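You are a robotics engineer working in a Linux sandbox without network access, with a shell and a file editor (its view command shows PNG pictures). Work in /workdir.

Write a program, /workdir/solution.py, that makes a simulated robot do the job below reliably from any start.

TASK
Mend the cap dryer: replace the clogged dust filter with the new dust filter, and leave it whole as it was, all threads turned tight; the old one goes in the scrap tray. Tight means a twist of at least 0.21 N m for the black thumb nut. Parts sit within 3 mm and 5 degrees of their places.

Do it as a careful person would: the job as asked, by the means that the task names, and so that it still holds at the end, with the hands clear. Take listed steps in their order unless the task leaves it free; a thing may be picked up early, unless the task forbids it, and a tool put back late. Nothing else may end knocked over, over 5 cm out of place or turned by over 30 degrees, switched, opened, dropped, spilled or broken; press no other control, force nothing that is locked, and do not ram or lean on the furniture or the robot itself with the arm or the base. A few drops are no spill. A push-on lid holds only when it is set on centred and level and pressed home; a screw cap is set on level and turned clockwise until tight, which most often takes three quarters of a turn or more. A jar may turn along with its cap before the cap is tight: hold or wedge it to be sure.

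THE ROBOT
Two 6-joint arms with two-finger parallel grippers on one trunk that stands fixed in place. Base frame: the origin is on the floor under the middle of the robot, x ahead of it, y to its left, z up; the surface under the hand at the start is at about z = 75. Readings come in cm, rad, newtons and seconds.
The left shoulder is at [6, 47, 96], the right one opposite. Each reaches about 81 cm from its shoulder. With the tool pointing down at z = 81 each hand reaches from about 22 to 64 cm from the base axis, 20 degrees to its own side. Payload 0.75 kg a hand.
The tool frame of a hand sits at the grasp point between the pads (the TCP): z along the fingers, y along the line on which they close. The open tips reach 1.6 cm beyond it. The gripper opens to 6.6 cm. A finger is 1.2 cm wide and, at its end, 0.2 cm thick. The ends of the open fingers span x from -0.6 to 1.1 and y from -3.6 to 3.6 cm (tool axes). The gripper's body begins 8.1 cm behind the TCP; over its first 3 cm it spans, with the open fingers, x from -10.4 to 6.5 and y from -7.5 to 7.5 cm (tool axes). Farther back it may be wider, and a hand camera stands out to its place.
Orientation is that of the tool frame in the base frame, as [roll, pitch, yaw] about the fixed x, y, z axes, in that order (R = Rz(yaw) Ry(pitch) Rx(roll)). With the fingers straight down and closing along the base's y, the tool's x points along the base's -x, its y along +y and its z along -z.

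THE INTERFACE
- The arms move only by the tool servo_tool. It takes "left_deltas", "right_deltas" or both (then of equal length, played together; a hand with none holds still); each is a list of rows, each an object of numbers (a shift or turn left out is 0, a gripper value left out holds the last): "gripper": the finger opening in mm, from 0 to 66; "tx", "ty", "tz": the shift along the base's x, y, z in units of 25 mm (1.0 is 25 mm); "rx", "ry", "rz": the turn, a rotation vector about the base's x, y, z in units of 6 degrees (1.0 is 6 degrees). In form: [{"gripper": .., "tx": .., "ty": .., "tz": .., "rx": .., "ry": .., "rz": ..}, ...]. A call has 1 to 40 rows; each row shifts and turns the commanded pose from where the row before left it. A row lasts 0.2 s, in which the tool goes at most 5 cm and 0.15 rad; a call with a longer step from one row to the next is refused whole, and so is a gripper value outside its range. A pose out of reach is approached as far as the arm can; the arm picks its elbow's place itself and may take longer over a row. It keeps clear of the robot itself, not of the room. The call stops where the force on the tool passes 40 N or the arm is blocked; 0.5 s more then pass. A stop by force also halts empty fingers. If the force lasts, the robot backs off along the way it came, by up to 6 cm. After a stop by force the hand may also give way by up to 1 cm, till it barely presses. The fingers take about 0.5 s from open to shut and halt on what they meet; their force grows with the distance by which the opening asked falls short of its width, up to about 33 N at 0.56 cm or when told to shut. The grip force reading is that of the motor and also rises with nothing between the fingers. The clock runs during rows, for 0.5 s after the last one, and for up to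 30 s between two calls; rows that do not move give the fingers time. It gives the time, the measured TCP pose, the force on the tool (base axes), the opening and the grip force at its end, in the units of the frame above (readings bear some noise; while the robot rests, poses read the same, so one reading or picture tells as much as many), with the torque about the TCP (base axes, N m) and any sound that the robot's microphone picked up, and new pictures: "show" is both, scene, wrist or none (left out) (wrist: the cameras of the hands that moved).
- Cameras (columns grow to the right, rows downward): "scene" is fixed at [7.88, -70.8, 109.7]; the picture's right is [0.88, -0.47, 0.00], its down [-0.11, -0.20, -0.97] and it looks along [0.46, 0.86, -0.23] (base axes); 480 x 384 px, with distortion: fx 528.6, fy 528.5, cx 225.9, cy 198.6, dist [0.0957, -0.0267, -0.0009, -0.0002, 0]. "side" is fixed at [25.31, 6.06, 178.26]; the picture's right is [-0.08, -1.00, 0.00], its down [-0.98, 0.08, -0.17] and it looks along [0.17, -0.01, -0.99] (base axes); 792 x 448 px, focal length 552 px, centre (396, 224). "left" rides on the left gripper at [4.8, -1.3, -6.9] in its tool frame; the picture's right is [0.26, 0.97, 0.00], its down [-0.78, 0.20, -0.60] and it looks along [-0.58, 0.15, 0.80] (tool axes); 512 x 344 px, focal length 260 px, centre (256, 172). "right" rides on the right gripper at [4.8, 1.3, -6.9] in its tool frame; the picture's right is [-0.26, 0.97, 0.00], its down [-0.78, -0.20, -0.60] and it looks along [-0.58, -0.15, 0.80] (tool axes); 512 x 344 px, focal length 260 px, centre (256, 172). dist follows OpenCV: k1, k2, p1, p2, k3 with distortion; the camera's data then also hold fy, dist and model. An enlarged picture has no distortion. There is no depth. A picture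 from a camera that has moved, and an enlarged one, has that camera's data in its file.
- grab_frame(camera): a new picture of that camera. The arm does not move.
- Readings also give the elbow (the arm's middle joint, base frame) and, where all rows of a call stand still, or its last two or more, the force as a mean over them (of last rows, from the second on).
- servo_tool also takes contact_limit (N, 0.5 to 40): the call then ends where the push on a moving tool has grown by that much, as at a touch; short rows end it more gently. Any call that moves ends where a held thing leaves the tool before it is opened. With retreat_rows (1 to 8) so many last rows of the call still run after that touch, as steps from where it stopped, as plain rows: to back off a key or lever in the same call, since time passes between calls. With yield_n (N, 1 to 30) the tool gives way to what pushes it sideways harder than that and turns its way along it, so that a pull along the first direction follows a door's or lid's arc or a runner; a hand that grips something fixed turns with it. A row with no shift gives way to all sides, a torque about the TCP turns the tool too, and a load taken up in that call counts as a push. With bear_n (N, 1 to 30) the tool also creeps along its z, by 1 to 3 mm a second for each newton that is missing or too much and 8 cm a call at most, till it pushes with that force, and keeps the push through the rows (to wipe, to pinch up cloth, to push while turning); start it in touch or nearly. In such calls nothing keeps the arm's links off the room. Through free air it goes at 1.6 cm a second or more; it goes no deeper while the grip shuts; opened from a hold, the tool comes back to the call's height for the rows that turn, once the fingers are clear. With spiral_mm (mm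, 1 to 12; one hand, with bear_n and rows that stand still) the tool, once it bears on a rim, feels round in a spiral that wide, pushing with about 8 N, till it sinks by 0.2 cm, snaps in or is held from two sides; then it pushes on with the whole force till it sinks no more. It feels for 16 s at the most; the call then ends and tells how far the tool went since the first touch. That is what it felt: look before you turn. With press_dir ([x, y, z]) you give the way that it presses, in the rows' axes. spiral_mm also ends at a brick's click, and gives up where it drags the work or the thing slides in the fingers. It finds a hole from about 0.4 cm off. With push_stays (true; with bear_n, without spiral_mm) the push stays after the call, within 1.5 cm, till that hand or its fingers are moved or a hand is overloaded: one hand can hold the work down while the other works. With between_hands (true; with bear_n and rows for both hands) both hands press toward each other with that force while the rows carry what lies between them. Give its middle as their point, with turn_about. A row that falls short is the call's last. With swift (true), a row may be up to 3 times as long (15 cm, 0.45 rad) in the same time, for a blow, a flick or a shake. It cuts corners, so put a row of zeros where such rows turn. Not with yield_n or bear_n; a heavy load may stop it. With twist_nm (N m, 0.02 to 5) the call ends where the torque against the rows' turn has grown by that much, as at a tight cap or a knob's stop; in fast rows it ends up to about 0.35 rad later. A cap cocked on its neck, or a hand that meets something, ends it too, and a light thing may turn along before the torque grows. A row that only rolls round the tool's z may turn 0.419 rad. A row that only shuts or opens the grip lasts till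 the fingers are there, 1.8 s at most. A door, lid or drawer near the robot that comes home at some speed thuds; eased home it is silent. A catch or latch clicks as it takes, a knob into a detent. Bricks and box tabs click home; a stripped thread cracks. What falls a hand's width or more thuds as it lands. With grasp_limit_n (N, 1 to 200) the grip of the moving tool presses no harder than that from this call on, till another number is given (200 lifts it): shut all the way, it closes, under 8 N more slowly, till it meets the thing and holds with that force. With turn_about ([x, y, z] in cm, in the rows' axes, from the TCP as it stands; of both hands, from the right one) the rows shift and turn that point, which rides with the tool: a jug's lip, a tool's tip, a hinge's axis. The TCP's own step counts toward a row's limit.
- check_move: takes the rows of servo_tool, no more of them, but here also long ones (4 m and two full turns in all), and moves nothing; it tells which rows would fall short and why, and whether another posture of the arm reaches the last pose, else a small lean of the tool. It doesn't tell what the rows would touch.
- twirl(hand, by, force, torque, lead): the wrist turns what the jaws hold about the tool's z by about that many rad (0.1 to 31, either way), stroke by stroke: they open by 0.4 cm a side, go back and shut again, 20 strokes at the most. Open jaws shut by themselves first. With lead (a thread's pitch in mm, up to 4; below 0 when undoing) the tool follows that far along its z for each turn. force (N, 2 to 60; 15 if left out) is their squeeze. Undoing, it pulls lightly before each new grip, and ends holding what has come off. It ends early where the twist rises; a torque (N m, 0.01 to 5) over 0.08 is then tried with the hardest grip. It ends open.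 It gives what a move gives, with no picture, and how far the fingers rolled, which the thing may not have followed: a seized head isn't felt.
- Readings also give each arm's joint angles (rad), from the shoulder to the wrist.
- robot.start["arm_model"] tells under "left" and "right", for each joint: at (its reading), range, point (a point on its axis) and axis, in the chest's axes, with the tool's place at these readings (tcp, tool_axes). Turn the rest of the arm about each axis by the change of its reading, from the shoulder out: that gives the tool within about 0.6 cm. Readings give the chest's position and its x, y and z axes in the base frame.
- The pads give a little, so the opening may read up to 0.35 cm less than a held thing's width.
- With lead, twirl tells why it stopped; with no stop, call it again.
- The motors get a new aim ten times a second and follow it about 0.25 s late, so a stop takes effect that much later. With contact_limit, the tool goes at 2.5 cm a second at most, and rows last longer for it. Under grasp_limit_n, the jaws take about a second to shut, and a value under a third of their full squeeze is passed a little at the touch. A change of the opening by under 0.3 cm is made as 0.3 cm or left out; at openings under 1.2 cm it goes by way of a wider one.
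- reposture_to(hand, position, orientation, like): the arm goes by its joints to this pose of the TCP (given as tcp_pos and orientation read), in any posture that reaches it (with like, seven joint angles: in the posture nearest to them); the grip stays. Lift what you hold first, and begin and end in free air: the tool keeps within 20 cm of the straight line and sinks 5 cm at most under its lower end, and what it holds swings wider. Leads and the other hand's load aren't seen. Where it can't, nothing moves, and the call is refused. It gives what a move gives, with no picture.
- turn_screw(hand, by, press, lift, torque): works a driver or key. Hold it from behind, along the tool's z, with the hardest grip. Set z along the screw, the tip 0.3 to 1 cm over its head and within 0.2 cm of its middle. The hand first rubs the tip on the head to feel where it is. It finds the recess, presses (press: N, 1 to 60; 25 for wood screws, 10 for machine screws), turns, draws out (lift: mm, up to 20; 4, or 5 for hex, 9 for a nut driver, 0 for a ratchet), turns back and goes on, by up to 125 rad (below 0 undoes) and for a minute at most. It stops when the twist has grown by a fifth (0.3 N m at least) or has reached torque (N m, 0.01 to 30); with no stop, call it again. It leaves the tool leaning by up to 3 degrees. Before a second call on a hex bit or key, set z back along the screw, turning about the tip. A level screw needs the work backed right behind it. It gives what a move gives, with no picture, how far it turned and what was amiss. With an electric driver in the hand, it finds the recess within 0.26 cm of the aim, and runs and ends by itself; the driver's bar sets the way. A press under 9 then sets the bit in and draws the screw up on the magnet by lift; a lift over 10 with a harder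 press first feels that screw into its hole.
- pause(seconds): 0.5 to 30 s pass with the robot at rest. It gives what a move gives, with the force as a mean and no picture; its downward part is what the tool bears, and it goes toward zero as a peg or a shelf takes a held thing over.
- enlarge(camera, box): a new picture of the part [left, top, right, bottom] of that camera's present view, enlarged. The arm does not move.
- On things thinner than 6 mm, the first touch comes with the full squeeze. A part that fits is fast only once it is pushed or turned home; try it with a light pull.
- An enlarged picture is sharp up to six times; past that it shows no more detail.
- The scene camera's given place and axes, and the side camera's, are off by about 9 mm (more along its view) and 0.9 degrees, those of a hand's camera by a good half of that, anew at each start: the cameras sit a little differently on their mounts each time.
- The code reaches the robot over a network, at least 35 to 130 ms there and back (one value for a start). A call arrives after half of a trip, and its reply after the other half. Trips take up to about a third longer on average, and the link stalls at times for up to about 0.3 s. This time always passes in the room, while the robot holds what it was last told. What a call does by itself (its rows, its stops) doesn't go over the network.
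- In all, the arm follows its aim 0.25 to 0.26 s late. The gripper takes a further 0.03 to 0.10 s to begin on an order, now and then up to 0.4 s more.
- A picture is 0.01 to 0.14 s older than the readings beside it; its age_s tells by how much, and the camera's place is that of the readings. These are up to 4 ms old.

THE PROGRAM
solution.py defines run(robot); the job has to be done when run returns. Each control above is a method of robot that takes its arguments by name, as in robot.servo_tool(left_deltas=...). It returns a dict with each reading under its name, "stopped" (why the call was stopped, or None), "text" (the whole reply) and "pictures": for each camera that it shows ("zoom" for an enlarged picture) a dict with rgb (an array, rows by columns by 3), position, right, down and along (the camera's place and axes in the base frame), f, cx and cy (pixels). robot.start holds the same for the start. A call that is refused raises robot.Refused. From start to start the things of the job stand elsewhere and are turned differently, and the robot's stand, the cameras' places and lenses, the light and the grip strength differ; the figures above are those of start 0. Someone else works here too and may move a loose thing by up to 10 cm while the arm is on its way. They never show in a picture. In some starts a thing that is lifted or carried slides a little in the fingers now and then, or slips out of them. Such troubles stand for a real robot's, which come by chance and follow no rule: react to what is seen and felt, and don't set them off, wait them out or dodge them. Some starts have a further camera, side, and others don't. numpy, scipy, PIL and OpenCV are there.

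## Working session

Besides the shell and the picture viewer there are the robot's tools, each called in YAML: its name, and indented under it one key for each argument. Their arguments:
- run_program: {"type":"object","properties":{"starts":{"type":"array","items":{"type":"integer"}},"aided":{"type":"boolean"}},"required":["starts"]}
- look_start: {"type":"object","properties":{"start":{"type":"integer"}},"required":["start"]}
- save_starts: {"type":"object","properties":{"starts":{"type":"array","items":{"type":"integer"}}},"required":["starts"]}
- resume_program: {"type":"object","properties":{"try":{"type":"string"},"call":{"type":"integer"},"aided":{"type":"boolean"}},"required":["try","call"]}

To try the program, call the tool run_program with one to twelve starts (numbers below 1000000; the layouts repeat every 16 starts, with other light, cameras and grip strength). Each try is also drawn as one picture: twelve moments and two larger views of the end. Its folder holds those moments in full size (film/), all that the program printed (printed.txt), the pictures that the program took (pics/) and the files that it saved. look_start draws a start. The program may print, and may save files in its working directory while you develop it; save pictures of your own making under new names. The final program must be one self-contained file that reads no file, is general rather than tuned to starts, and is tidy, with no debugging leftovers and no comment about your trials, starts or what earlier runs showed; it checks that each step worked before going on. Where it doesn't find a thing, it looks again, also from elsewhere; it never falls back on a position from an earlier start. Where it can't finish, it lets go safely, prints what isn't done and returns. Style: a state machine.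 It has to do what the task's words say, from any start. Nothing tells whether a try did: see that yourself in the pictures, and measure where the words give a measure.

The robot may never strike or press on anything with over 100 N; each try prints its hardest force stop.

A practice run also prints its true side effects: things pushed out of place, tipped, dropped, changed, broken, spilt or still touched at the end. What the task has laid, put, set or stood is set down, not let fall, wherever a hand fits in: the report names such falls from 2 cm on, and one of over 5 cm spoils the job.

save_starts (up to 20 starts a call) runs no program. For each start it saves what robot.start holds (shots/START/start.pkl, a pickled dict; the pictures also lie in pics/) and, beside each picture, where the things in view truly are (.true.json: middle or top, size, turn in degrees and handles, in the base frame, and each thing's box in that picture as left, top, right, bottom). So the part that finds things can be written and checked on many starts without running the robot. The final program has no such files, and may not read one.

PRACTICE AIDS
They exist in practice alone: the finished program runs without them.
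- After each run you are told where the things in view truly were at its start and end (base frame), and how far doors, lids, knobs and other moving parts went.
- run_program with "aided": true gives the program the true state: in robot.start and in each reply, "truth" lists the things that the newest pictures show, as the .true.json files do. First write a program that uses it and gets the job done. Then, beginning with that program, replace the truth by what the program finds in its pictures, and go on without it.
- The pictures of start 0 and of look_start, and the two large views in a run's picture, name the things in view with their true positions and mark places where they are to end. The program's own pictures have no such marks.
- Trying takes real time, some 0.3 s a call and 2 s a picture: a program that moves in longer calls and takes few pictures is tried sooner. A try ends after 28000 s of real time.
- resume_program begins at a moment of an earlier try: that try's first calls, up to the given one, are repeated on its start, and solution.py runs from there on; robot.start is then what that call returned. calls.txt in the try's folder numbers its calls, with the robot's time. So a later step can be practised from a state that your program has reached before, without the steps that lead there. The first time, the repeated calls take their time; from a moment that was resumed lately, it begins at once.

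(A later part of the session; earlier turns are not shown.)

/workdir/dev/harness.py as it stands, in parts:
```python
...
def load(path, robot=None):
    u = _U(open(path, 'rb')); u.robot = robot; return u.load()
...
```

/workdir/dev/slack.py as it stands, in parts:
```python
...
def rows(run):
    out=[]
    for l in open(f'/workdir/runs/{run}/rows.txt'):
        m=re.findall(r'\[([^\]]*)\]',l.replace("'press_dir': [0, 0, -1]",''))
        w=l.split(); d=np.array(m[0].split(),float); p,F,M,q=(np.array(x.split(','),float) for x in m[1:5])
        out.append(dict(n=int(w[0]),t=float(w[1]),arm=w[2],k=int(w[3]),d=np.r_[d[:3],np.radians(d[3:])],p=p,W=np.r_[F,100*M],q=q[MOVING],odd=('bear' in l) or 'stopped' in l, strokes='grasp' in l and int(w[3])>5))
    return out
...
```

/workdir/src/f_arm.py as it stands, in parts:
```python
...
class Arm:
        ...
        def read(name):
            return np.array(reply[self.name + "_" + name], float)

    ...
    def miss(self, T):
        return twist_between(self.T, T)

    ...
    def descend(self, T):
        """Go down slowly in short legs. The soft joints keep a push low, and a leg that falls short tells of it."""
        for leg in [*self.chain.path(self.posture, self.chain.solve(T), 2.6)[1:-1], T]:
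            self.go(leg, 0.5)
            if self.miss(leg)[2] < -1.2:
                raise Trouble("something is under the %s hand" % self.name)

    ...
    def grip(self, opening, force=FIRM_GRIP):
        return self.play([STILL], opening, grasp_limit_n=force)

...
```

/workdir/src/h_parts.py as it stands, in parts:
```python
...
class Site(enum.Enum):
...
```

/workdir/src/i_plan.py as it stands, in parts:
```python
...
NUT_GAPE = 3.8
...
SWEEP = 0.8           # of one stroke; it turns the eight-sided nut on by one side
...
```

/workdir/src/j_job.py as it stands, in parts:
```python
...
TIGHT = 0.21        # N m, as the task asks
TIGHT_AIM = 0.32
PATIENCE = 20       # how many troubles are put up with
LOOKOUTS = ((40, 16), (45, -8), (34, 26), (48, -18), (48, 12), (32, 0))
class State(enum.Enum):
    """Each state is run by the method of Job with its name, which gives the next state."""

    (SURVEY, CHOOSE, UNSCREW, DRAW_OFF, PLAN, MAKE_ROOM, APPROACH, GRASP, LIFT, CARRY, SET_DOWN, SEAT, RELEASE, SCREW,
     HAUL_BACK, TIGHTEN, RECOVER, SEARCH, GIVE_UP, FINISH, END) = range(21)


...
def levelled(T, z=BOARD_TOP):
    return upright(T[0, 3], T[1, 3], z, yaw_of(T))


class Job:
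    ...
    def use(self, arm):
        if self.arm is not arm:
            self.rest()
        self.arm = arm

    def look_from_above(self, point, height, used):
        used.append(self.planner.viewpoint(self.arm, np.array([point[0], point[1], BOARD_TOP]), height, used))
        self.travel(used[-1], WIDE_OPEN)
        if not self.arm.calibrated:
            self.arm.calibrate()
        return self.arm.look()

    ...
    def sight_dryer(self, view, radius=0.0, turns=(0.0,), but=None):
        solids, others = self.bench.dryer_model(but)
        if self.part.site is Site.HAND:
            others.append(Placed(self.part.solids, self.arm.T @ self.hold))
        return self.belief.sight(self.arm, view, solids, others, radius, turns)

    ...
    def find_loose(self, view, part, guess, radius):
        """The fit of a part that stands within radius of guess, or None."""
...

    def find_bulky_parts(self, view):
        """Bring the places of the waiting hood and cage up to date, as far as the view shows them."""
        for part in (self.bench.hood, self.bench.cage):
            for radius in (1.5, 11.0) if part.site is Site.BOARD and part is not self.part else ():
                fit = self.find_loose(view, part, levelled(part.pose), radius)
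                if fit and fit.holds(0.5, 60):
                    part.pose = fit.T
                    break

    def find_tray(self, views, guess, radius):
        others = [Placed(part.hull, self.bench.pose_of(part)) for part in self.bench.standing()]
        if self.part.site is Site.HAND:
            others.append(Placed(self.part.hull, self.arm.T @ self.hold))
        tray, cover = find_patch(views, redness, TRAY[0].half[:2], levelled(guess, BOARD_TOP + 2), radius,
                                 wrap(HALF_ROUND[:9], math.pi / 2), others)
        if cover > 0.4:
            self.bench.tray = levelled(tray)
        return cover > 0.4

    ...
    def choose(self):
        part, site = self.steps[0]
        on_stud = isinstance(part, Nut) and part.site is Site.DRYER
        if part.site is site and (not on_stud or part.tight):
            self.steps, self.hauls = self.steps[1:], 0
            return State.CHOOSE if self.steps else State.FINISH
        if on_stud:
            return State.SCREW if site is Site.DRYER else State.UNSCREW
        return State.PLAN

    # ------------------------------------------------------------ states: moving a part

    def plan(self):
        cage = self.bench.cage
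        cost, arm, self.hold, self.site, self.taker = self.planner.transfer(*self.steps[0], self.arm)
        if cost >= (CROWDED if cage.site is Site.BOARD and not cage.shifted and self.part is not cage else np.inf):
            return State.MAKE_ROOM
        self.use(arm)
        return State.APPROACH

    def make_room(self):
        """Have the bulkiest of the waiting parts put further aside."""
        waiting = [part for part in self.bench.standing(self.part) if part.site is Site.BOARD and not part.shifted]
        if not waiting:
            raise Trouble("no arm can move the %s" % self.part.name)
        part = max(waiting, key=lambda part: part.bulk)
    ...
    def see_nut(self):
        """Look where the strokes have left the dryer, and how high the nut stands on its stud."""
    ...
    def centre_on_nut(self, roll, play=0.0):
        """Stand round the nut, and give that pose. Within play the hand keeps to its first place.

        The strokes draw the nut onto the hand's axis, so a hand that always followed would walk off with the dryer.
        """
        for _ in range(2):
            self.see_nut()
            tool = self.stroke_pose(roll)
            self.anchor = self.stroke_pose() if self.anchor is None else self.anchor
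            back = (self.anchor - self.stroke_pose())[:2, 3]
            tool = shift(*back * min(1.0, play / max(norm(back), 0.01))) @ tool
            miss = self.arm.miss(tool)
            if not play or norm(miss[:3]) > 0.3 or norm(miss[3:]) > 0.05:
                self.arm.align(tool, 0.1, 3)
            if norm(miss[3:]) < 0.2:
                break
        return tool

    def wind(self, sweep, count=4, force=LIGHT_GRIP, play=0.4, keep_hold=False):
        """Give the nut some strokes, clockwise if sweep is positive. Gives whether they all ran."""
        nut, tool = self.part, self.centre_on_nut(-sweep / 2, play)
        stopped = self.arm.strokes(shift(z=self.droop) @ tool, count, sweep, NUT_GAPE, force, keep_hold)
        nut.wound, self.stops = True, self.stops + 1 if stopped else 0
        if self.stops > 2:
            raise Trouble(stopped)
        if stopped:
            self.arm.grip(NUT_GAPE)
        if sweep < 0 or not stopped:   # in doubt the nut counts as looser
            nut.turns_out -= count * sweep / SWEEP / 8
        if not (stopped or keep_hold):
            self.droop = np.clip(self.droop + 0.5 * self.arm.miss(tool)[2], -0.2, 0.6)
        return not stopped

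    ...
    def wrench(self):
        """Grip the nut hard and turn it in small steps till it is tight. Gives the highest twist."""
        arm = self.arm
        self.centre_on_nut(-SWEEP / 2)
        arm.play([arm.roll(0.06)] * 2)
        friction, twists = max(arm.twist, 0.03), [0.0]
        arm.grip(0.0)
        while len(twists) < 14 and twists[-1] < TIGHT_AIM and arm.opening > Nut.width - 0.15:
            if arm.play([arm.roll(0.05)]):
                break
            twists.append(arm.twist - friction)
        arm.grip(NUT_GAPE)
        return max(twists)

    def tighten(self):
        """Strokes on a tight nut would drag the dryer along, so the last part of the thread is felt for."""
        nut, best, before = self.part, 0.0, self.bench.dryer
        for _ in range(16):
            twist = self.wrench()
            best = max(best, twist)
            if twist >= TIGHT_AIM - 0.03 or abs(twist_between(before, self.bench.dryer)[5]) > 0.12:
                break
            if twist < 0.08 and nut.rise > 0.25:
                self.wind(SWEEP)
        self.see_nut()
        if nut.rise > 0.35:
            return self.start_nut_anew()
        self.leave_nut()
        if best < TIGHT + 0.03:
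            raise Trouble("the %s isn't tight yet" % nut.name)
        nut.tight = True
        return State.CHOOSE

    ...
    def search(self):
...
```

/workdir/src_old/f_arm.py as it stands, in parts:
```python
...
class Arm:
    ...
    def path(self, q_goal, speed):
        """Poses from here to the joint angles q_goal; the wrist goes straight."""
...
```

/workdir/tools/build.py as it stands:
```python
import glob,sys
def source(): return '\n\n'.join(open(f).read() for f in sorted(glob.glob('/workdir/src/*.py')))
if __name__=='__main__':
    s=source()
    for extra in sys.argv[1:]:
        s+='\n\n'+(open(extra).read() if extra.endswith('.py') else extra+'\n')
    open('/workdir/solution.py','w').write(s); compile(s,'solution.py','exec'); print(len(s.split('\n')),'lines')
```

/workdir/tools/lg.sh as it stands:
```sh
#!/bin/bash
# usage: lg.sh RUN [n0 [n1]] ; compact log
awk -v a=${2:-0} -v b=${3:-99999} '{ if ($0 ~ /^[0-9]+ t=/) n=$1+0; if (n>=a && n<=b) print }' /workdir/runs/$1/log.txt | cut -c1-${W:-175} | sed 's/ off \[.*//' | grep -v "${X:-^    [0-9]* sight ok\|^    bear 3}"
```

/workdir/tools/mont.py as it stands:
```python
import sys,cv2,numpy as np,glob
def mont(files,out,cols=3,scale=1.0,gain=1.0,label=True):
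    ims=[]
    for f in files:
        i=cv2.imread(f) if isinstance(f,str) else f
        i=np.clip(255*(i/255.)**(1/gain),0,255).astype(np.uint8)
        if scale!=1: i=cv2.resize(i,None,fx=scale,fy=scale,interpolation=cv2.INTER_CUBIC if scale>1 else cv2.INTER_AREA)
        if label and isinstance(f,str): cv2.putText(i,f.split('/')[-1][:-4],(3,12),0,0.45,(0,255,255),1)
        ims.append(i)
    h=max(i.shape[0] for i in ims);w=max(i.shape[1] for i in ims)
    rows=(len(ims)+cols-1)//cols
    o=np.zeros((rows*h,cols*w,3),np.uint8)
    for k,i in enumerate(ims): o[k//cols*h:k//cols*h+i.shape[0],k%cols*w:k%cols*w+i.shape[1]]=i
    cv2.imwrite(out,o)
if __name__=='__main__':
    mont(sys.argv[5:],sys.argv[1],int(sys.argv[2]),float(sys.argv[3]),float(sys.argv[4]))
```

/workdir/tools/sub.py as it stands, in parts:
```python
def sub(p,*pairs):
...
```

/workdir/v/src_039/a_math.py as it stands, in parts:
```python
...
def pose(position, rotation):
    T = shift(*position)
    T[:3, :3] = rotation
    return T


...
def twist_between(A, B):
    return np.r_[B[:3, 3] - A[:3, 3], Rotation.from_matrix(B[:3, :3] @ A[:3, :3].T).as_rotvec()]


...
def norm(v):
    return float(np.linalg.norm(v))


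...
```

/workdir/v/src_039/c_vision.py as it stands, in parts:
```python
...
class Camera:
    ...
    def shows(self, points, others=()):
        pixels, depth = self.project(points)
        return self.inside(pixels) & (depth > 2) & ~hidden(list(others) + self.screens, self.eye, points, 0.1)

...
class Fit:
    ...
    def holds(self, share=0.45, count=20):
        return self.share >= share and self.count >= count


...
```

```bash
cd /workdir; cat dev/off.py; cat > /tmp/b1.py <<'E'
exec(open('/workdir/dev/off.py').read())
import re
for run in sys.argv[1:]:
    print(run)
    L=open(f'/workdir/runs/{run}/log.txt').read().split('\n')
    for f in sorted(glob.glob(f'/workdir/runs/{run}/v*.pkl')):
        v,j=load(f)
        if j.bench.hood.site is not Site.BOARD or not j.steps or j.part is j.bench.hood: continue
        if not hasattr(j.bench,'bad_spots'): j.bench.bad_spots=[]
        out=[]
        for part in (j.bench.hood,j.bench.cage):
            if part.site is not Site.BOARD: continue
            t=time.process_time(); r='-'
            for radius in (1.5,11.0):
                fit=j.find_loose(v,part,levelled(part.pose),radius)
                if fit and fit.holds(0.5,60):
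                    r='r%.0f %.2f/%d d=%.1f yaw %.0f'%(radius,fit.share,fit.count,norm((fit.T-part.pose)[:2,3]),np.degrees(twist_between(part.pose,fit.T)[5])); break
            out.append('%-32s %.1fs'%(r,time.process_time()-t))
        print(f[-8:-4],'%-9s %-20s'%(j.state.name,j.part.name),' | '.join(out),flush=True)
E
nproc; (timeout 560 python3 /tmp/b1.py 039_start74 > /tmp/b1_74.txt 2>&1 &  timeout 560 python3 /tmp/b1.py 040_start98 > /tmp/b1_98.txt 2>&1; wait); cat /tmp/b1_74.txt /tmp/b1_98.txt | cut -c1-130
```

```text
import sys,glob,json
sys.path[:0]=['/workdir/tools']
import build
exec(compile(build.source()+'\n'+open('/workdir/dev/harness.py').read(),'all','exec'))
from mont import mont
def truth(n):
    seen={}
    for f in glob.glob(f'/workdir/shots/{n%16}/pics/*.true.json'):
        for t in json.load(open(f))['things']: seen[t['name']]=t
    def P(name,dy=0): return upright(*seen[name]['centre'][:2],BOARD_TOP,np.radians(seen[name]['yaw']+dy))
    return dict(dryer=P('dryer base'),board=P('cap dryer board',90),tray=P('scrap tray'),fresh=P('dust filter'))
def views(run): return [(int(f[-8:-4]),)+load(f) for f in sorted(glob.glob(f'/workdir/runs/{run}/v*.pkl'))]
def fresh_view(v):
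    w=View(dict(rgb=v.rgb,f=v.f,cx=v.centre[0],cy=v.centre[1]),v.T,v.screens); return w
def diag(v,solids,T,others=(),s=1.5):
    im=cv2.resize(bright(v.rgb,1.5),None,fx=s,fy=s,interpolation=cv2.INTER_CUBIC)
    rows=v.outline(Placed(solids,T),others); px,nm=v.normals(rows); off,cl=v.nearest_edges(px,nm,2)
    for q,o,c in zip(px,off,cl):
        col=(0,255,0) if abs(o)<1 and c>.2 else (0,0,255) if c>.2 else (255,0,0)
        cv2.circle(im,tuple(np.int32((q*s-.5)*16)),22,col,-1,cv2.LINE_AA,4)
    return im
def sheet(ims,cols=2):
    ims=ims+[0*ims[0]]*(-len(ims)%cols)
    cv2.imwrite('/workdir/v/m.png',np.vstack([np.hstack(ims[k:k+cols]) for k in range(0,len(ims),cols)]))
2
039_start74
0426 APPROACH  filter guard         -                                5.7s | r2 0.83/119 d=0.5 yaw 1          0.9s
0429 APPROACH  filter guard         -                                6.8s | r2 0.89/66 d=0.5 yaw 1           0.7s
0433 GRASP     filter guard         -                                7.3s | -                                2.9s
0441 LIFT      filter guard         -                                6.6s | r2 0.84/127 d=0.6 yaw 1          0.9s
0446 SET_DOWN  filter guard         -                                4.3s | -                                0.4s
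0453 RELEASE   filter guard         r11 0.70/65 d=8.3 yaw -0         5.0s | -                                0.4s
0458 APPROACH  charcoal filter      -                                6.9s | r2 0.93/100 d=0.5 yaw 1          0.9s
0461 APPROACH  charcoal filter      -                                7.5s | -                                2.6s
0466 GRASP     charcoal filter      -                                8.2s | -                                3.0s
0475 LIFT      charcoal filter      -                                6.4s | r2 0.80/120 d=0.6 yaw 1          0.7s
0480 SET_DOWN  charcoal filter      -                                5.4s | -                                2.7s
0488 RELEASE   charcoal filter      -                                4.7s | -                                2.7s
0492 APPROACH  clogged dust filter  -                                6.6s | -                                1.5s
0495 APPROACH  clogged dust filter  -                                7.7s | -                                1.6s
0500 GRASP     clogged dust filter  -                                8.8s | -                                1.5s
0509 LIFT      clogged dust filter  -                                6.0s | -                                1.3s
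0513 SET_DOWN  clogged dust filter  -                                3.1s | -                                2.3s
0517 SET_DOWN  clogged dust filter  -                                3.1s | -                                2.0s
0524 RELEASE   clogged dust filter  -                                3.2s | -                                2.7s
0529 APPROACH  new dust filter      -                                6.6s | -                                1.2s
0532 APPROACH  new dust filter      -                                5.8s | -                                1.2s
0536 GRASP     new dust filter      -                                5.1s | -                                0.9s
0542 LIFT      new dust filter      -                                6.7s | -                                1.2s
0547 SEAT      new dust filter      -                                4.5s | r2 0.88/133 d=0.2 yaw 1          0.4s
0551 SEAT      new dust filter      -                                4.1s | r2 0.89/132 d=0.2 yaw 0          0.3s
0571 RELEASE   new dust filter      -                                5.6s | r2 0.90/99 d=0.1 yaw 1           0.4s
0576 APPROACH  charcoal filter      -                                2.8s | -                                0.3s
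0579 APPROACH  charcoal filter      -                                2.9s | -                                0.3s
0583 GRASP     charcoal filter      -                                2.9s | -                                0.3s
0590 LIFT      charcoal filter      -                                2.7s | -                                0.3s
0595 SEAT      charcoal filter      -                                3.8s | r2 0.87/135 d=0.3 yaw 0          0.3s
0600 SEAT      charcoal filter      -                                4.0s | r2 0.91/135 d=0.3 yaw 0          0.3s
0613 RELEASE   charcoal filter      -                                4.9s | r2 0.83/101 d=0.2 yaw 1          0.3s
0618 APPROACH  filter guard         -                                5.6s | -                                0.6s
0621 APPROACH  filter guard         -                                5.0s | -                                0.6s
0625 GRASP     filter guard         -                                5.5s | -                                0.5s
0632 LIFT      filter guard         -                                5.6s | -                                0.6s
0637 SEAT      filter guard         -                                2.5s | -                                2.6s
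0642 SEAT      filter guard         -                                2.9s | -                                2.6s
0657 RELEASE   filter guard         -                                3.1s | -                                2.2s
040_start98
0448 APPROACH  filter guard         -                                5.2s | -                                2.9s
0451 APPROACH  filter guard         -                                6.3s | -                                2.7s
0455 GRASP     filter guard         -                                6.3s | -                                3.2s
0462 LIFT      filter guard         -                                5.4s | -                                2.9s
0472 SET_DOWN  filter guard         -                                17.5s | -                                0.8s
0480 RELEASE   filter guard         -                                15.6s | -                                1.5s
0485 APPROACH  charcoal filter      -                                5.4s | -                                2.9s
0488 APPROACH  charcoal filter      -                                5.5s | -                                2.7s
0493 GRASP     charcoal filter      -                                6.5s | -                                2.8s
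0502 LIFT      charcoal filter      -                                5.5s | -                                2.8s
0512 SET_DOWN  charcoal filter      -                                7.6s | -                                1.9s
0520 RELEASE   charcoal filter      -                                7.8s | -                                1.3s
0526 APPROACH  clogged dust filter  -                                3.9s | -                                2.5s
0529 APPROACH  clogged dust filter  -                                3.7s | -                                2.3s
0534 GRASP     clogged dust filter  -                                4.0s | -                                2.5s
0541 LIFT      clogged dust filter  -                                2.5s | -                                2.4s
0552 SET_DOWN  clogged dust filter  -                                5.1s | -                                1.2s
0556 SET_DOWN  clogged dust filter  -                                4.4s | -                                1.2s
0560 RECOVER   clogged dust filter  -                                4.4s | -                                1.0s
0563 SET_DOWN  clogged dust filter  -                                3.7s | -                                0.9s
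0567 SET_DOWN  clogged dust filter  -                                3.9s | -                                0.8s
0571 RECOVER   clogged dust filter  -                                4.4s | -                                0.8s
0574 SET_DOWN  clogged dust filter  -                                2.9s | -                                0.8s
0578 SET_DOWN  clogged dust filter  -                                3.7s | -                                0.9s
0582 RECOVER   clogged dust filter  -                                3.6s | -                                0.8s
0594 RECOVER   clogged dust filter  -                                4.1s | -                                0.9s
0605 SET_DOWN  clogged dust filter  -                                2.5s | -                                1.1s
0613 RELEASE   clogged dust filter  -                                2.1s | -                                1.1s
0616 APPROACH  clogged dust filter  -                                2.0s | -                                1.3s
0619 APPROACH  clogged dust filter  -                                2.3s | -                                1.1s
0623 GRASP     clogged dust filter  -                                2.1s | -                                1.1s
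0632 LIFT      clogged dust filter  -                                2.4s | -                                1.3s
0643 SET_DOWN  clogged dust filter  -                                2.6s | -                                0.8s
0647 SET_DOWN  clogged dust filter  -                                3.3s | -                                0.7s
0654 RELEASE   clogged dust filter  -                                3.5s | -                                0.8s
0659 APPROACH  new dust filter      -                                2.0s | -                                3.8s
0662 APPROACH  new dust filter      -                                2.1s | -                                4.9s
0666 GRASP     new dust filter      -                                2.0s | -                                5.5s
0673 LIFT      new dust filter      -                                1.9s | -                                4.2s
0678 SEAT      new dust filter      -                                3.8s | -                                1.8s
0682 SEAT      new dust filter      -                                4.0s | -                                2.0s
0695 RELEASE   new dust filter      -                                5.4s | -                                2.2s
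0700 APPROACH  charcoal filter      -                                1.5s | -                                1.9s
0703 APPROACH  charcoal filter      -                                1.8s | -                                2.2s
0708 GRASP     charcoal filter      -                                1.8s | -                                2.4s
0714 LIFT      charcoal filter      -                                1.8s | -                                2.1s
0719 SEAT      charcoal filter      -                                2.7s | -                                2.3s
0723 SEAT      charcoal filter      -                                2.5s | -                                2.1s
0736 RELEASE   charcoal filter      -                                2.5s | -                                2.0s
0741 APPROACH  filter guard         -                                3.7s | -                                1.8s
0744 APPROACH  filter guard         -                                5.1s | -                                2.4s
0748 GRASP     filter guard         -                                4.8s | -                                2.0s
0755 LIFT      filter guard         -                                3.9s | -                                2.0s
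0760 SEAT      filter guard         -                                2.4s | -                                2.1s
0764 SEAT      filter guard         -                                2.4s | -                                2.3s
0774 RELEASE   filter guard         -                                2.9s | -                                2.3s
```

```bash
cd /workdir; cp -r src v/src_040; cat > /tmp/e1.py <<'E'
import sys; sys.path.insert(0,'/workdir/tools')
from sub import sub
sub('src/j_job.py',
("""    (SURVEY, CHOOSE, UNSCREW, DRAW_OFF, PLAN, MAKE_ROOM, APPROACH, GRASP, LIFT, CARRY, SET_DOWN, SEAT, RELEASE, SCREW,
     HAUL_BACK, TIGHTEN, RECOVER, SEARCH, GIVE_UP, FINISH, END) = range(21)""",
"""    (SURVEY, CHOOSE, UNSCREW, DRAW_OFF, LOOK_ROUND, PLAN, MAKE_ROOM, APPROACH, GRASP, LIFT, CARRY, SET_DOWN, SEAT,
     RELEASE, SCREW, HAUL_BACK, TIGHTEN, RECOVER, SEARCH, GIVE_UP, FINISH, END) = range(22)"""),
("TIGHT_AIM = 0.32\n","TIGHT_AIM = 0.36    # well above that, as the reading isn't exact\n"),
("""            return State.SCREW if site is Site.DRYER else State.UNSCREW
        return State.PLAN

    # ------------------------------------------------------------ states: moving a part
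""","""            return State.SCREW if site is Site.DRYER else State.UNSCREW
        return State.LOOK_ROUND

    def look_round(self):
        \"\"\"The waiting hood is tall enough to be in the gripper's way, and the close views don't show it.\"\"\"
        hood, used = self.bench.hood, []
        if hood.site is Site.BOARD and self.part is not hood:
            if hood.pose[1, 3] * self.arm.side < -12:
                self.use(self.arms[self.arm.side > 0])
            for height in (34.0, 38.0):
                view = self.look_from_above(hood.pose[:2, 3], height, used)
                self.sight_dryer(view, 3.0)
                if hood in self.find_bulky_parts(view):
                    break
        return State.PLAN

    # ------------------------------------------------------------ states: moving a part
"""),
(("    def find_bulky_parts(self, view):","    def find_tray("),
'''    def find_bulky_parts(self, view):
        """Bring the places of the waiting hood and cage up to date. Gives those of them that the view shows."""
        found = []
        for part in (self.bench.hood, self.bench.cage):
            for radius in (1.5, 11.0) if part.site is Site.BOARD and part is not self.part else ():
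                fit = self.find_loose(view, part, levelled(part.pose), radius)
                if fit and fit.holds(0.5, 60):
                    part.pose = fit.T
                    found.append(part)
                    break
        return found

'''),
("""        \"\"\"Grip the nut hard and turn it in small steps till it is tight. Gives the highest twist.\"\"\"
""","""        \"\"\"Grip the nut hard and turn it in small steps till it is tight.

        Gives the highest twist of the first steps: in the later ones, the leaning fingers strain against the stud.
        \"\"\"
"""),
("""        arm.grip(NUT_GAPE)
        return max(twists)
""","""        arm.grip(NUT_GAPE)
        return max(twists[:9])
"""),
(("        nut, best, before = self.part, 0.0, self.bench.dryer","        self.see_nut()\n        if nut.rise > 0.35"),
"""        nut, twists, before = self.part, [0.0], self.bench.dryer
        for _ in range(16):
            twists.append(self.wrench())
            slips = sorted(twists)[-2] > TIGHT + 0.07
            if twists[-1] >= TIGHT_AIM or slips or abs(twist_between(before, self.bench.dryer)[5]) > 0.12:
                break
            if twists[-1] < 0.08 and nut.rise > 0.25:
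                self.wind(SWEEP)
"""),
("        if best < TIGHT + 0.03:","        if max(twists) < TIGHT + 0.03:"),
)
sub('src/f_arm.py',
("""            if self.miss(leg)[2] < -1.2:
""","""            if self.force[2] > (7.0 if self.miss(leg)[2] < -1.2 else 18.0):
"""),
)
E
python3 /tmp/e1.py; grep -n "descend" -A7 src/f_arm.py | head -12; python3 - <<'E'
import glob,re,ast,numpy as np
# Fz readings in slow descents (no bear), all recent runs
vals=[]
for f in sorted(glob.glob('/workdir/runs/0[34][09]_*/rows.txt')):
    for l in open(f):
        m=re.match(r'(\d+) \S+ (\w) (\d+) \[(.*?)\]',l)
        if not m or 'bear' in l: continue
        t=np.array(m.group(4).split(),float)
        if t[2]<-0.8 and abs(t[2])/int(m.group(3))<0.55:
            F=ast.literal_eval(re.search(r' F (\[.*?\])',l).group(1)); vals.append((F[2],f.split('/')[3],m.group(1)))
v=np.array([x[0] for x in vals]); print(len(v),np.percentile(v,[0,1,10,50,90,99,100])); print(sorted(vals)[-25:])
E
```

```text
102:    def descend(self, T):
103-        """Go down slowly in short legs. The soft joints keep a push low, and a leg that falls short tells of it."""
104-        for leg in [*self.chain.path(self.posture, self.chain.solve(T), 2.6)[1:-1], T]:
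105-            self.go(leg, 0.5)
106-            if self.force[2] > (7.0 if self.miss(leg)[2] < -1.2 else 18.0):
107-                raise Trouble("something is under the %s hand" % self.name)
108-
109-    def align(self, T, within, tries=6):
659 [-8.4   -7.142 -3.16   3.2    4.3    5.7   26.8  ]
[(4.8, '039_start34', '424'), (4.8, '039_start74', '1046'), (4.8, '039_start93', '178'), (4.8, '040_start98', '233'), (4.9, '030_start3', '81'), (4.9, '040_start110', '83'), (4.9, '040_start98', '429'), (5.0, '040_start110', '722'), (5.1, '039_start93', '366'), (5.1, '040_start110', '721'), (5.1, '040_start98', '466'), (5.3, '040_start110', '48'), (5.3, '040_start110', '527'), (5.4, '040_start104', '416'), (5.4, '040_start110', '586'), (5.4, '040_start98', '510'), (5.5, '040_start104', '52'), (5.7, '039_start54', '993'), (5.7, '039_start74', '447'), (5.7, '040_start104', '72'), (5.9, '040_start98', '70'), (6.3, '040_start110', '1063'), (6.7, '040_start98', '565'), (12.3, '040_start98', '576'), (26.8, '040_start98', '591')]
```

```bash
cd /workdir; python3 - <<'E'
import sys; sys.path.insert(0,'/workdir/tools')
from sub import sub
sub('src/f_arm.py',("else 18.0):","else 15.0):"),
("Go down slowly in short legs. The soft joints keep a push low, and a leg that falls short tells of it.","Go down slowly in short legs, so that the soft joints keep the push on anything in the way low."))
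E
python3 tools/build.py dev/harness.py "STOP=lambda j: j.troubles>12"; python3 -c "import ast;ast.parse(open('solution.py').read())"
```

```text
2275 lines
```

run_program:
  starts: [112,115,116,117]
  aided: true

```text
start 112: the program ran to its end; ended at 2365 s after 1348 calls; force stops 0; side effects: none; picture: runs/041_start112/film.png
truly, at the start (base frame, cm): dryer base middle [44.8, 5.8, 81.5], turned -51.0 degrees; dust filter middle [35.2, 32.6, 77.0], turned 12.0 degrees; air hood middle [44.8, 5.8, 88.0], turned -51.0 degrees; dome cage middle [44.8, 5.8, 93.1], turned -51.0 degrees; black thumb nut middle [39.6, 12.2, 82.5], turned -51.0 degrees; black thumb nut middle [50.0, -0.5, 82.5], turned -51.0 degrees; dryer scrap top [55.1, -19.8, 76.2], turned -90.0 degrees; cap dryer board middle [45.0, 4.7, 75.4], turned -90.0 degrees; scrap tray middle [55.1, -19.8, 77.0], turned -90.0 degrees; cap brush middle [55.9, -37.8, 76.6], turned -62.0 degrees
truly, at the end (base frame, cm): dryer base middle [46.0, 4.7, 81.5], turned -55.0 degrees; dust filter middle [46.0, 4.8, 82.5], turned 136.0 degrees; air hood middle [46.1, 4.8, 88.0], turned -55.0 degrees; dome cage middle [46.2, 4.7, 93.1], turned -55.0 degrees; black thumb nut middle [41.3, 11.5, 82.5], turned -60.0 degrees; black thumb nut middle [50.6, -2.0, 82.5], turned 137.0 degrees; clogged dust filter middle [55.5, -19.8, 77.4], turned -104.0 degrees; dryer scrap top [55.4, -19.3, 76.2], turned -90.0 degrees; box lid middle [61.3, 55.8, 85.0], turned -88.0 degrees
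truly, parts that move: lint roller roll turns from 0 (shut) to 360 (open) degrees: 0 at the start, 0 to 0 on the way, 0 at the end
    wrench () 0.12202232230309382
    wrench () 0.28229878223237337
    wrench () 0.36263949585045396
    wrench () 0.17744036574039881
    wrench () 0.3223857491733861
    wrench () 0.42550505497873004
1347 t=2357 real=2063 FINISH  
The new dust filter is in, the dryer is whole with both nuts tight, and the old filter is in the tray.

start 115: the program ran to its end; ended at 2070 s after 1069 calls; force stops 0; side effects: none; picture: runs/041_start115/film.png
truly, at the start (base frame, cm): dryer base middle [36.7, -8.9, 81.5], turned -98.0 degrees; dust filter middle [36.0, 21.9, 77.0], turned 78.0 degrees; air hood middle [36.7, -8.9, 88.0], turned -98.0 degrees; dome cage middle [36.7, -8.9, 93.1], turned -98.0 degrees; black thumb nut middle [37.8, -0.8, 82.5], turned -98.0 degrees; black thumb nut middle [35.5, -17.0, 82.5], turned -98.0 degrees; dryer scrap top [53.5, -27.2, 76.2], turned -89.0 degrees; scrap tray middle [53.5, -27.2, 77.0], turned -89.0 degrees; cap dryer board middle [43.1, -2.8, 75.4], turned -89.0 degrees; cap brush middle [50.9, -47.8, 76.6], turned -62.0 degrees
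truly, at the end (base frame, cm): dryer base middle [37.3, -9.8, 81.5], turned -101.0 degrees; dust filter middle [37.3, -9.8, 82.5], turned 153.0 degrees; air hood middle [37.3, -9.9, 88.0], turned -101.0 degrees; dome cage middle [37.2, -9.8, 93.1], turned -101.0 degrees; black thumb nut middle [38.9, -1.7, 82.5], turned -80.0 degrees; black thumb nut middle [35.7, -17.8, 82.5], turned 56.0 degrees; clogged dust filter middle [53.5, -26.8, 77.4], turned 4.0 degrees; dryer scrap top [54.0, -26.9, 76.2], turned -89.0 degrees; box lid middle [56.3, 45.8, 85.0], turned -88.0 degrees; baseball cap middle [59.4, 45.5, 82.4], its own corners [[46.5, 53.4, 78.8], [46.5, 39.1, 77.7], [67.3, 38.0, 81.0], [67.0, 51.6, 83.2]], 71% lying open; baseball cap middle [57.2, 46.4, 79.9], its own corners [[42.3, 53.0, 76.5], [43.3, 38.0, 76.3], [64.3, 38.8, 76.5], [70.0, 55.7, 81.2]], 68% lying open; cap brush middle [50.9, -47.8, 76.6], turned -62.0 degrees; storage box middle [56.3, 45.8, 80.0], turned -88.0 degrees
truly, parts that move: lint roller roll turns from 0 (shut) to 360 (open) degrees: 0 at the start, 0 to 0 on the way, 0 at the end
    wrench () 0.15706629448363002
    wrench () 0.3854830164519132
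    wrench () 0.16271811432116776
    wrench () 0.26657032192113495
    wrench () 0.4775092893255768
1068 t=2060 real=1789 FINISH  
The new dust filter is in, the dryer is whole with both nuts tight, and the old filter is in the tray.

start 116: the program ran to its end; ended at 2088 s after 984 calls; force stops 0; side effects: none; picture: runs/041_start116/film.png
truly, at the start (base frame, cm): dryer base middle [34.0, 10.4, 81.5], turned -103.0 degrees; dust filter middle [29.4, 32.5, 77.0], turned 156.0 degrees; air hood middle [34.0, 10.4, 88.0], turned -103.0 degrees; dome cage middle [34.0, 10.4, 93.1], turned -103.0 degrees; black thumb nut middle [35.9, 18.4, 82.5], turned -103.0 degrees; black thumb nut middle [32.2, 2.4, 82.5], turned -103.0 degrees; dryer scrap top [46.4, -11.9, 76.2], turned -90.0 degrees; cap dryer board middle [36.6, 12.6, 75.4], turned -90.0 degrees; scrap tray middle [46.4, -11.9, 77.0], turned -90.0 degrees; cap dryer leaflet middle [70.8, 7.0, 88.3], turned -91.0 degrees; box lid middle [51.3, 60.8, 85.0], turned -88.0 degrees
truly, at the end (base frame, cm): dryer base middle [33.4, 11.2, 81.5], turned -104.0 degrees; dust filter middle [33.5, 11.2, 82.5], turned -121.0 degrees; air hood middle [33.5, 11.1, 88.0], turned -104.0 degrees; dome cage middle [33.6, 11.1, 93.1], turned -104.0 degrees; black thumb nut middle [35.4, 19.2, 82.5], turned -60.0 degrees; black thumb nut middle [31.5, 3.2, 82.5], turned 143.0 degrees; clogged dust filter middle [46.9, -11.8, 77.4], turned 148.0 degrees; dryer scrap top [46.5, -12.0, 76.2], turned -90.0 degrees; box lid middle [51.3, 60.8, 85.0], turned -88.0 degrees; lint roller roll middle [47.2, -50.7, 77.6], turned to 0.0 degrees (shut 0.0, open 360.0); cap brush middle [45.9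, -32.8, 76.6], turned -62.0 degrees; lint roller middle [46.5, -55.8, 77.6], turned 82.0 degrees; baseball cap middle [54.4, 60.4, 82.4], its own corners [[41.5, 68.4, 78.8], [41.5, 54.1, 77.7], [62.3, 53.0, 81.0], [62.0, 66.6, 83.2]], 71% lying open; baseball cap middle [52.2, 61.4, 79.9], its own corners [[37.3, 68.0, 76.5], [38.3, 53.0, 76.3], [59.3, 53.8, 76.5], [65.0, 70.7, 81.2]], 68% lying open; baseball cap middle [51.9, 61.4, 79.6], its own corners [[38.3, 68.6, 75.6], [38.9, 53.2, 75.6], [59.7, 55.3, 76.4], [59.8, 68.9, 76.6]], 70% lying open; storage box middle [51.3, 60.8, 80.0], turned -88.0 degrees
truly, parts that move: lint roller roll turns from 0 (shut) to 360 (open) degrees: 0 at the start, 0 to 0 on the way, 0 at the end
497 t=1094 real=921 RECOVER new dust filter !!!!!! the new dust filter isn't where it was
    wrench () 0.4186292217579056
    wrench () 0.3915896366155124
983 t=2079 real=1702 FINISH  
The new dust filter is in, the dryer is whole with both nuts tight, and the old filter is in the tray.

start 117: the program ran to its end; ended at 1670 s after 834 calls; force stops 0; side effects: none; picture: runs/041_start117/film.png
truly, at the start (base frame, cm): dryer base middle [39.2, 5.7, 81.5], turned -134.0 degrees; dust filter middle [36.9, 36.1, 77.0], turned -165.0 degrees; air hood middle [39.2, 5.7, 88.0], turned -134.0 degrees; dome cage middle [39.2, 5.7, 93.1], turned -134.0 degrees; black thumb nut middle [45.0, 11.6, 82.5], turned -134.0 degrees; black thumb nut middle [33.5, -0.1, 82.5], turned -134.0 degrees; dryer scrap top [49.7, -13.4, 76.2], turned -90.0 degrees; scrap tray middle [49.7, -13.4, 77.0], turned -90.0 degrees; cap dryer board middle [39.8, 11.2, 75.4], turned -90.0 degrees; cap brush middle [50.9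, -32.8, 76.6], turned -62.0 degrees
truly, at the end (base frame, cm): dryer base middle [38.9, 5.8, 81.5], turned -134.0 degrees; dust filter middle [38.9, 5.8, 82.5], turned -119.0 degrees; air hood middle [39.0, 5.8, 88.0], turned -134.0 degrees; dome cage middle [31.2, 21.6, 79.7], turned -90.0 degrees; black thumb nut middle [46.4, 10.5, 82.3], turned -72.0 degrees; black thumb nut middle [52.0, 27.7, 76.5], turned -153.0 degrees; clogged dust filter middle [50.3, -13.3, 77.4], turned 133.0 degrees; dryer scrap top [49.9, -13.5, 76.2], turned -90.0 degrees; cap dryer board middle [40.0, 11.0, 75.4], turned -90.0 degrees; scrap tray middle [49.9, -13.5, 77.0], turned -90.0 degrees; cap dryer leaflet middle [77.3, 14.5, 88.3], turned -70.0 degrees; lint roller roll middle [52.2, -50.7, 77.6], turned to 0.0 degrees (shut 0.0, open 360.0); cap brush middle [50.9, -32.8, 76.6], turned -62.0 degrees; lint roller middle [51.5, -55.8, 77.6], turned 82.0 degrees
truly, parts that move: lint roller roll turns from 0 (shut) to 360 (open) degrees: 0 at the start, 0 to 0 on the way, 0 at the end
709 t=1365 real=1146 RECOVER second thumb nut !!!!!! the second thumb nut doesn't show on its seat
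728 t=1422 real=1194 RECOVER second thumb nut !!!!!! the second thumb nut isn't where it was
740 t=1454 real=1221 RECOVER second thumb nut !!!!!! the second thumb nut isn't where it was
751 t=1476 real=1237 RECOVER second thumb nut !!!!!! the second thumb nut isn't where it was
761 t=1498 real=1254 RECOVER second thumb nut !!!!!! the second thumb nut isn't where it was
770 t=1519 real=1270 RECOVER second thumb nut !!!!!! the second thumb nut isn't where it was
779 t=1539 real=1288 RECOVER second thumb nut !!!!!! the second thumb nut isn't where it was
788 t=1560 real=1305 RECOVER second thumb nut !!!!!! the second thumb nut isn't where it was
797 t=1581 real=1323 RECOVER second thumb nut !!!!!! the second thumb nut isn't where it was
806 t=1602 real=1341 RECOVER second thumb nut !!!!!! the second thumb nut isn't where it was
815 t=1623 real=1359 RECOVER second thumb nut !!!!!! the second thumb nut isn't where it was
825 t=1646 real=1378 RECOVER second thumb nut !!!!!! the second thumb nut isn't where it was
834 t=1670 real=1400 RECOVER second thumb nut !!!!!! the second thumb nut isn't where it was
    834 find_loose 0.42/25 [-0.1  -0.03  0.46] [-0.1 -0.4  0. ] at [46.73 10.08 81.63] tilt 0.1 0.3s
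834 t=1670 real=1400 RECOVER second thumb nut !!!!!! the second thumb nut isn't where it was
```

```bash
cd /workdir; W=200 tools/lg.sh 041_start117 660 760; ls runs/041_start117/o0[67]*.jpg | tail -40 | tr '\n' ' '
```

```text
661 t=1287 real=1085 RELEASE air hood 
    666 <genexpr> 0.76/117 [ 0.05 -0.06 -0.1 ] [-0.4 -0.4  0. ] at [39.27  5.64 81.33] tilt 0.5 0.4s
666 t=1292 real=1089 CHOOSE air hood [([39.0, 5.8, 88.0], -134.0, 0), ([38.9, 5.8, 81.5], -134.0, 0)]
666 t=1292 real=1089 CHOOSE second thumb nut [([26.1, 8.6, 76.5], 64.0, 0), ([52.0, 27.7, 76.5], -153.0, 0), ([38.9, 5.8, 81.5], -134.0, 0)]
666 t=1292 real=1089 LOOK_ROUND second thumb nut 
666 t=1292 real=1089 PLAN second thumb nut 
666 t=1292 real=1090 APPROACH second thumb nut left -> DRYER lean 5
    671 find_loose 0.95/61 [-0.01  0.07 -0.04] [-0.1  0.   0. ] at [26.39  8.43 75.76] tilt 0.1 0.3s
    674 find_loose 0.97/77 [ 0.01  0.01 -0.01] [-0.  -0.2  0. ] at [26.4   8.44 75.79] tilt 0.2 0.3s
674 t=1309 real=1099 GRASP second thumb nut 
    678 find_loose 0.95/83 [-0.03 -0.01  0.03] [-0.1  0.  -0. ] at [26.38  8.43 75.83] tilt 0.1 0.3s
680 t=1314 real=1102 LIFT second thumb nut 
    684 inspect_hold 0.97/65 [-0.01 -0.03  0.01] [ 0.1 -0.  -0. ] at [26.21  8.49 78.39] tilt 0.3 0.3s
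684 t=1318 real=1105 CARRY second thumb nut 
688 t=1332 real=1114 SEAT second thumb nut 
    690 inspect_hold 0.96/64 [-0.    0.02 -0.  ] [0.7 0.2 0. ] at [42.36 14.12 86.48] tilt 0.8 0.2s
    696 inspect_hold 0.90/60 [ 0.01 -0.02  0.02] [-0.2 -0.1  0. ] at [44.91 11.67 83.66] tilt 0.4 0.2s
    steer [ 0.05 -0.14 -0.16] [-0.4 -0.3 -0.1] -> [-0.11  0.1  -0.39] [ 0.  -0.1  0. ] 5
    ! call 704 stopped in row 8 (left hand): it sank and bears again, or is held from two sides; the commanded pose is now the measured one []
    bear 4.0 4 t: 1361.3
    pressed [ 1.4  -0.94 -1.51] [ 0.1 -0.1 -0. ] part in dryer [ 8.51 -1.8   6.08] F [ 8.6 -7.6  3.5] 14.7s
704 t=1361 real=1142 RELEASE second thumb nut 
    709 <genexpr> 0.26/19 [ 0.34 -0.59 -0.29] [0.8 0.6 0. ] at [45.43 10.91 82.26] tilt 1.1 0.3s
709 t=1365 real=1146 RECOVER second thumb nut !!!!!! the second thumb nut doesn't show on its seat
711 t=1369 real=1147 SEARCH second thumb nut 
    715 find_loose 0.85/190 [ 0.16 -0.01 -0.13] [-0.2 -0.5 -0.1] at [31.58 21.35 75.67] tilt 0.6 0.4s
    715 <genexpr> 0.33/18 [ 0.21  0.01 -0.03] [-0.1  0.3 -0. ] at [45.28 11.51 82.52] tilt 0.3 0.2s
    715 <genexpr> 0.29/17 [ 0.4  -0.11 -0.04] [-0.3  0.1  0. ] at [45.47 11.39 84.01] tilt 0.3 0.2s
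    715 find_loose 0.34/11 [-7.58  7.78  0.  ] [0.  0.1 0. ] at [37.5  19.28 75.8 ] tilt 0.1 0.1s
    715 find_loose 0.57/27 [ 1.86 -1.44 -0.06] [0.  0.2 0. ] at [46.95 10.07 81.24] tilt 0.2 0.3s
    719 find_loose 0.82/251 [ 0.03  0.01 -0.05] [-0.1 -0.3 -0.5] at [31.61 21.36 75.75] tilt 0.3 0.5s
    719 <genexpr> 0.40/18 [-0.05  0.23 -0.03] [-0.3 -0.2  0. ] at [45.03 11.72 82.54] tilt 0.3 0.2s
    719 <genexpr> 0.47/22 [-0.29  0.33  0.01] [ 0.3 -0.3  0. ] at [44.78 11.83 84.08] tilt 0.4 0.2s
    719 find_loose 0.33/12 [-7.64  4.86 -0.  ] [ 0.  0. -0.] at [37.44 16.36 75.8 ] tilt 0.0 0.2s
    719 find_loose 0.50/19 [ 1.81 -1.35  0.03] [-0.1 -0.  -0. ] at [46.89 10.16 81.33] tilt 0.1 0.3s
    722 find_loose 0.81/167 [ 0.03  0.02 -0.04] [-0.2 -0.1  0.2] at [31.64 21.38 75.76] tilt 0.2 0.5s
    722 <genexpr> 0.43/18 [-0.63 -0.05 -0.01] [ 0. -0.  0.] at [44.43 11.44 82.56] tilt 0.0 0.2s
    722 <genexpr> 0.29/12 [-0.01 -0.46  0.01] [-0.2  0.  -0. ] at [45.05 11.03 84.08] tilt 0.2 0.2s
    722 find_loose 0.42/10 [-12.34  15.68  -0.  ] [-0.  0. -0.] at [32.74 27.19 75.8 ] tilt 0.0 0.3s
    722 find_loose 0.49/18 [ 2.09 -1.4  -0.06] [ 0. -0.  0.] at [47.18 10.11 81.24] tilt 0.1 0.5s
    725 find_loose 0.78/177 [-0.07 -0.06 -0.08] [-0.6 -0.6 -0. ] at [31.57 21.32 75.72] tilt 0.8 0.5s
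    725 <genexpr> 0.55/22 [-0.03  0.29  0.01] [-0.  0.  0.] at [45.01 11.8  82.58] tilt 0.0 0.2s
    725 <genexpr> 0.57/23 [-0.09  0.42 -0.07] [-0.6 -0.   0. ] at [44.95 11.93 84.  ] tilt 0.6 0.2s
725 t=1413 real=1189 CHOOSE second thumb nut [([46.4, 10.5, 82.3], -72.0, 28), ([52.0, 27.7, 76.5], -153.0, 0), ([38.9, 5.8, 81.5], -134.0, 0)]
725 t=1413 real=1189 LOOK_ROUND second thumb nut 
725 t=1413 real=1189 PLAN second thumb nut 
725 t=1413 real=1190 APPROACH second thumb nut left -> DRYER lean 5
    728 find_loose 0.41/27 [ 1.04 -0.51 -0.04] [-0.1  0.2 -0. ] at [45.99 11.42 83.96] tilt 0.7 0.3s
728 t=1422 real=1194 RECOVER second thumb nut !!!!!! the second thumb nut isn't where it was
730 t=1425 real=1195 SEARCH second thumb nut 
    733 find_loose 0.87/103 [-0.04 -0.02  0.  ] [-0.4 -0.2  0.1] at [31.53 21.3  75.8 ] tilt 0.4 0.5s
    733 <genexpr> 0.36/20 [-0.12  0.28 -0.1 ] [-0.5 -0.3 -0. ] at [44.92 11.78 82.47] tilt 0.5 0.2s
    733 <genexpr> 0.36/21 [-0.29  0.52 -0.05] [ 0.   0.1 -0. ] at [44.75 12.02 84.02] tilt 0.1 0.2s
    733 find_loose 0.33/11 [-8.1  7.  -0. ] [ 0. -0. -0.] at [36.85 18.93 75.8 ] tilt 0.0 0.2s
    733 find_loose 0.48/22 [ 2.2  -2.03  0.02] [ 0.2  0.1 -0. ] at [47.15  9.89 81.32] tilt 0.2 0.3s
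    737 find_loose 0.82/145 [-0.11  0.   -0.1 ] [-0.6 -0.2  0.1] at [31.41 21.3  75.7 ] tilt 0.7 0.4s
    737 <genexpr> 0.39/17 [0.26 0.06 0.  ] [ 0.3 -0.   0. ] at [45.28 11.58 82.58] tilt 0.3 0.1s
    737 <genexpr> 0.39/18 [ 0.46 -0.05 -0.04] [-0.2  0.2 -0. ] at [45.48 11.48 84.04] tilt 0.2 0.2s
    737 find_loose 0.46/16 [ 7.55 14.16  0.07] [-0.1  0.1 -0. ] at [52.51 26.09 75.87] tilt 0.2 0.2s
    737 find_loose 0.71/30 [ 1.91 -1.75  0.02] [0.  0.2 0. ] at [46.86 10.18 81.32] tilt 0.2 0.3s
737 t=1444 real=1216 CHOOSE second thumb nut [([46.4, 10.5, 82.3], -72.0, 28), ([52.0, 27.7, 76.5], -153.0, 0), ([38.9, 5.8, 81.5], -134.0, 0)]
737 t=1444 real=1216 LOOK_ROUND second thumb nut 
737 t=1444 real=1216 PLAN second thumb nut 
737 t=1444 real=1217 APPROACH second thumb nut left -> DRYER lean 0
    740 find_loose 0.34/21 [ 0.08 -0.01  0.25] [0.  0.1 0. ] at [46.94 10.17 81.57] tilt 0.3 0.3s
740 t=1454 real=1221 RECOVER second thumb nut !!!!!! the second thumb nut isn't where it was
742 t=1457 real=1222 SEARCH second thumb nut 
    747 find_loose 0.80/80 [ 0.    0.05 -0.08] [ 0.2 -0.2 -0.4] at [31.41 21.35 75.72] tilt 0.3 0.3s
    747 <genexpr> 0.40/22 [ 0.37 -0.06  0.06] [ 0.2 -0.  -0. ] at [45.39 11.46 82.63] tilt 0.2 0.2s
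    747 <genexpr> 0.33/19 [ 0.62 -0.19 -0.21] [-0.1  1.3 -0. ] at [45.64 11.34 83.86] tilt 1.3 0.2s
    747 find_loose 0.38/6 [-8.37  7.7   0.01] [ 0. -0. -0.] at [38.5  17.88 75.81] tilt 0.0 0.1s
    747 find_loose 0.76/39 [-0.04 -0.07 -0.19] [ 0.   0.6 -0. ] at [46.82 10.11 81.11] tilt 0.6 0.3s
747 t=1464 real=1231 CHOOSE second thumb nut [([46.4, 10.5, 82.3], -72.0, 28), ([52.0, 27.7, 76.5], -153.0, 0), ([38.9, 5.8, 81.5], -134.0, 0)]
747 t=1464 real=1231 LOOK_ROUND second thumb nut 
747 t=1464 real=1231 PLAN second thumb nut 
747 t=1464 real=1232 APPROACH second thumb nut left -> DRYER lean 5
    751 find_loose 0.43/24 [ 0.41 -0.19 -0.04] [-0.   0.1  0. ] at [47.23  9.92 81.07] tilt 0.6 0.2s
751 t=1476 real=1237 RECOVER second thumb nut !!!!!! the second thumb nut isn't where it was
753 t=1479 real=1238 SEARCH second thumb nut 
    756 find_loose 0.83/90 [ 0.02  0.04 -0.1 ] [ 0.3 -0.2 -0.1] at [31.44 21.38 75.7 ] tilt 0.4 0.3s
    756 <genexpr> 0.30/17 [ 0.21  0.06 -0.07] [-0.4  0.5  0. ] at [45.23 11.59 82.5 ] tilt 0.7 0.2s
    756 <genexpr> 0.29/17 [ 0.86 -0.49 -0.29] [0.3 1.3 0. ] at [45.88 11.04 83.78] tilt 1.4 0.3s
    756 find_loose 0.44/11 [-8.15  9.43  0.02] [0. 0. 0.] at [38.67 19.54 75.82] tilt 0.0 0.1s
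    756 find_loose 0.77/40 [-0.01 -0.01 -0.21] [-0.   0.6  0. ] at [46.81 10.1  81.09] tilt 0.6 0.3s
756 t=1484 real=1248 CHOOSE second thumb nut [([46.4, 10.5, 82.3], -72.0, 28), ([52.0, 27.7, 76.5], -153.0, 0), ([38.9, 5.8, 81.5], -134.0, 0)]
756 t=1484 real=1248 LOOK_ROUND second thumb nut 
756 t=1484 real=1248 PLAN second thumb nut 
756 t=1484 real=1248 APPROACH second thumb nut left -> DRYER lean 5
    761 find_loose 0.41/23 [ 0.39 -0.17  0.01] [ 0.   0.2 -0. ] at [47.2   9.93 81.09] tilt 0.7 0.3s
runs/041_start117/o0601.jpg runs/041_start117/o0617.jpg runs/041_start117/o0621.jpg runs/041_start117/o0624.jpg runs/041_start117/o0630.jpg runs/041_start117/o0639.jpg runs/041_start117/o0646.jpg runs/041_start117/o0651.jpg runs/041_start117/o0666.jpg runs/041_start117/o0671.jpg runs/041_start117/o0674.jpg runs/041_start117/o0678.jpg runs/041_start117/o0684.jpg runs/041_start117/o0690.jpg runs/041_start117/o0696.jpg runs/041_start117/o0709.jpg runs/041_start117/o0715.jpg runs/041_start117/o0719.jpg runs/041_start117/o0722.jpg runs/041_start117/o0725.jpg runs/041_start117/o0728.jpg runs/041_start117/o0733.jpg runs/041_start117/o0737.jpg runs/041_start117/o0740.jpg runs/041_start117/o0747.jpg runs/041_start117/o0751.jpg runs/041_start117/o0756.jpg runs/041_start117/o0761.jpg runs/041_start117/o0766.jpg runs/041_start117/o0770.jpg runs/041_start117/o0775.jpg runs/041_start117/o0779.jpg runs/041_start117/o0784.jpg runs/041_start117/o0788.jpg runs/041_start117/o0793.jpg runs/041_start117/o0797.jpg 
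```

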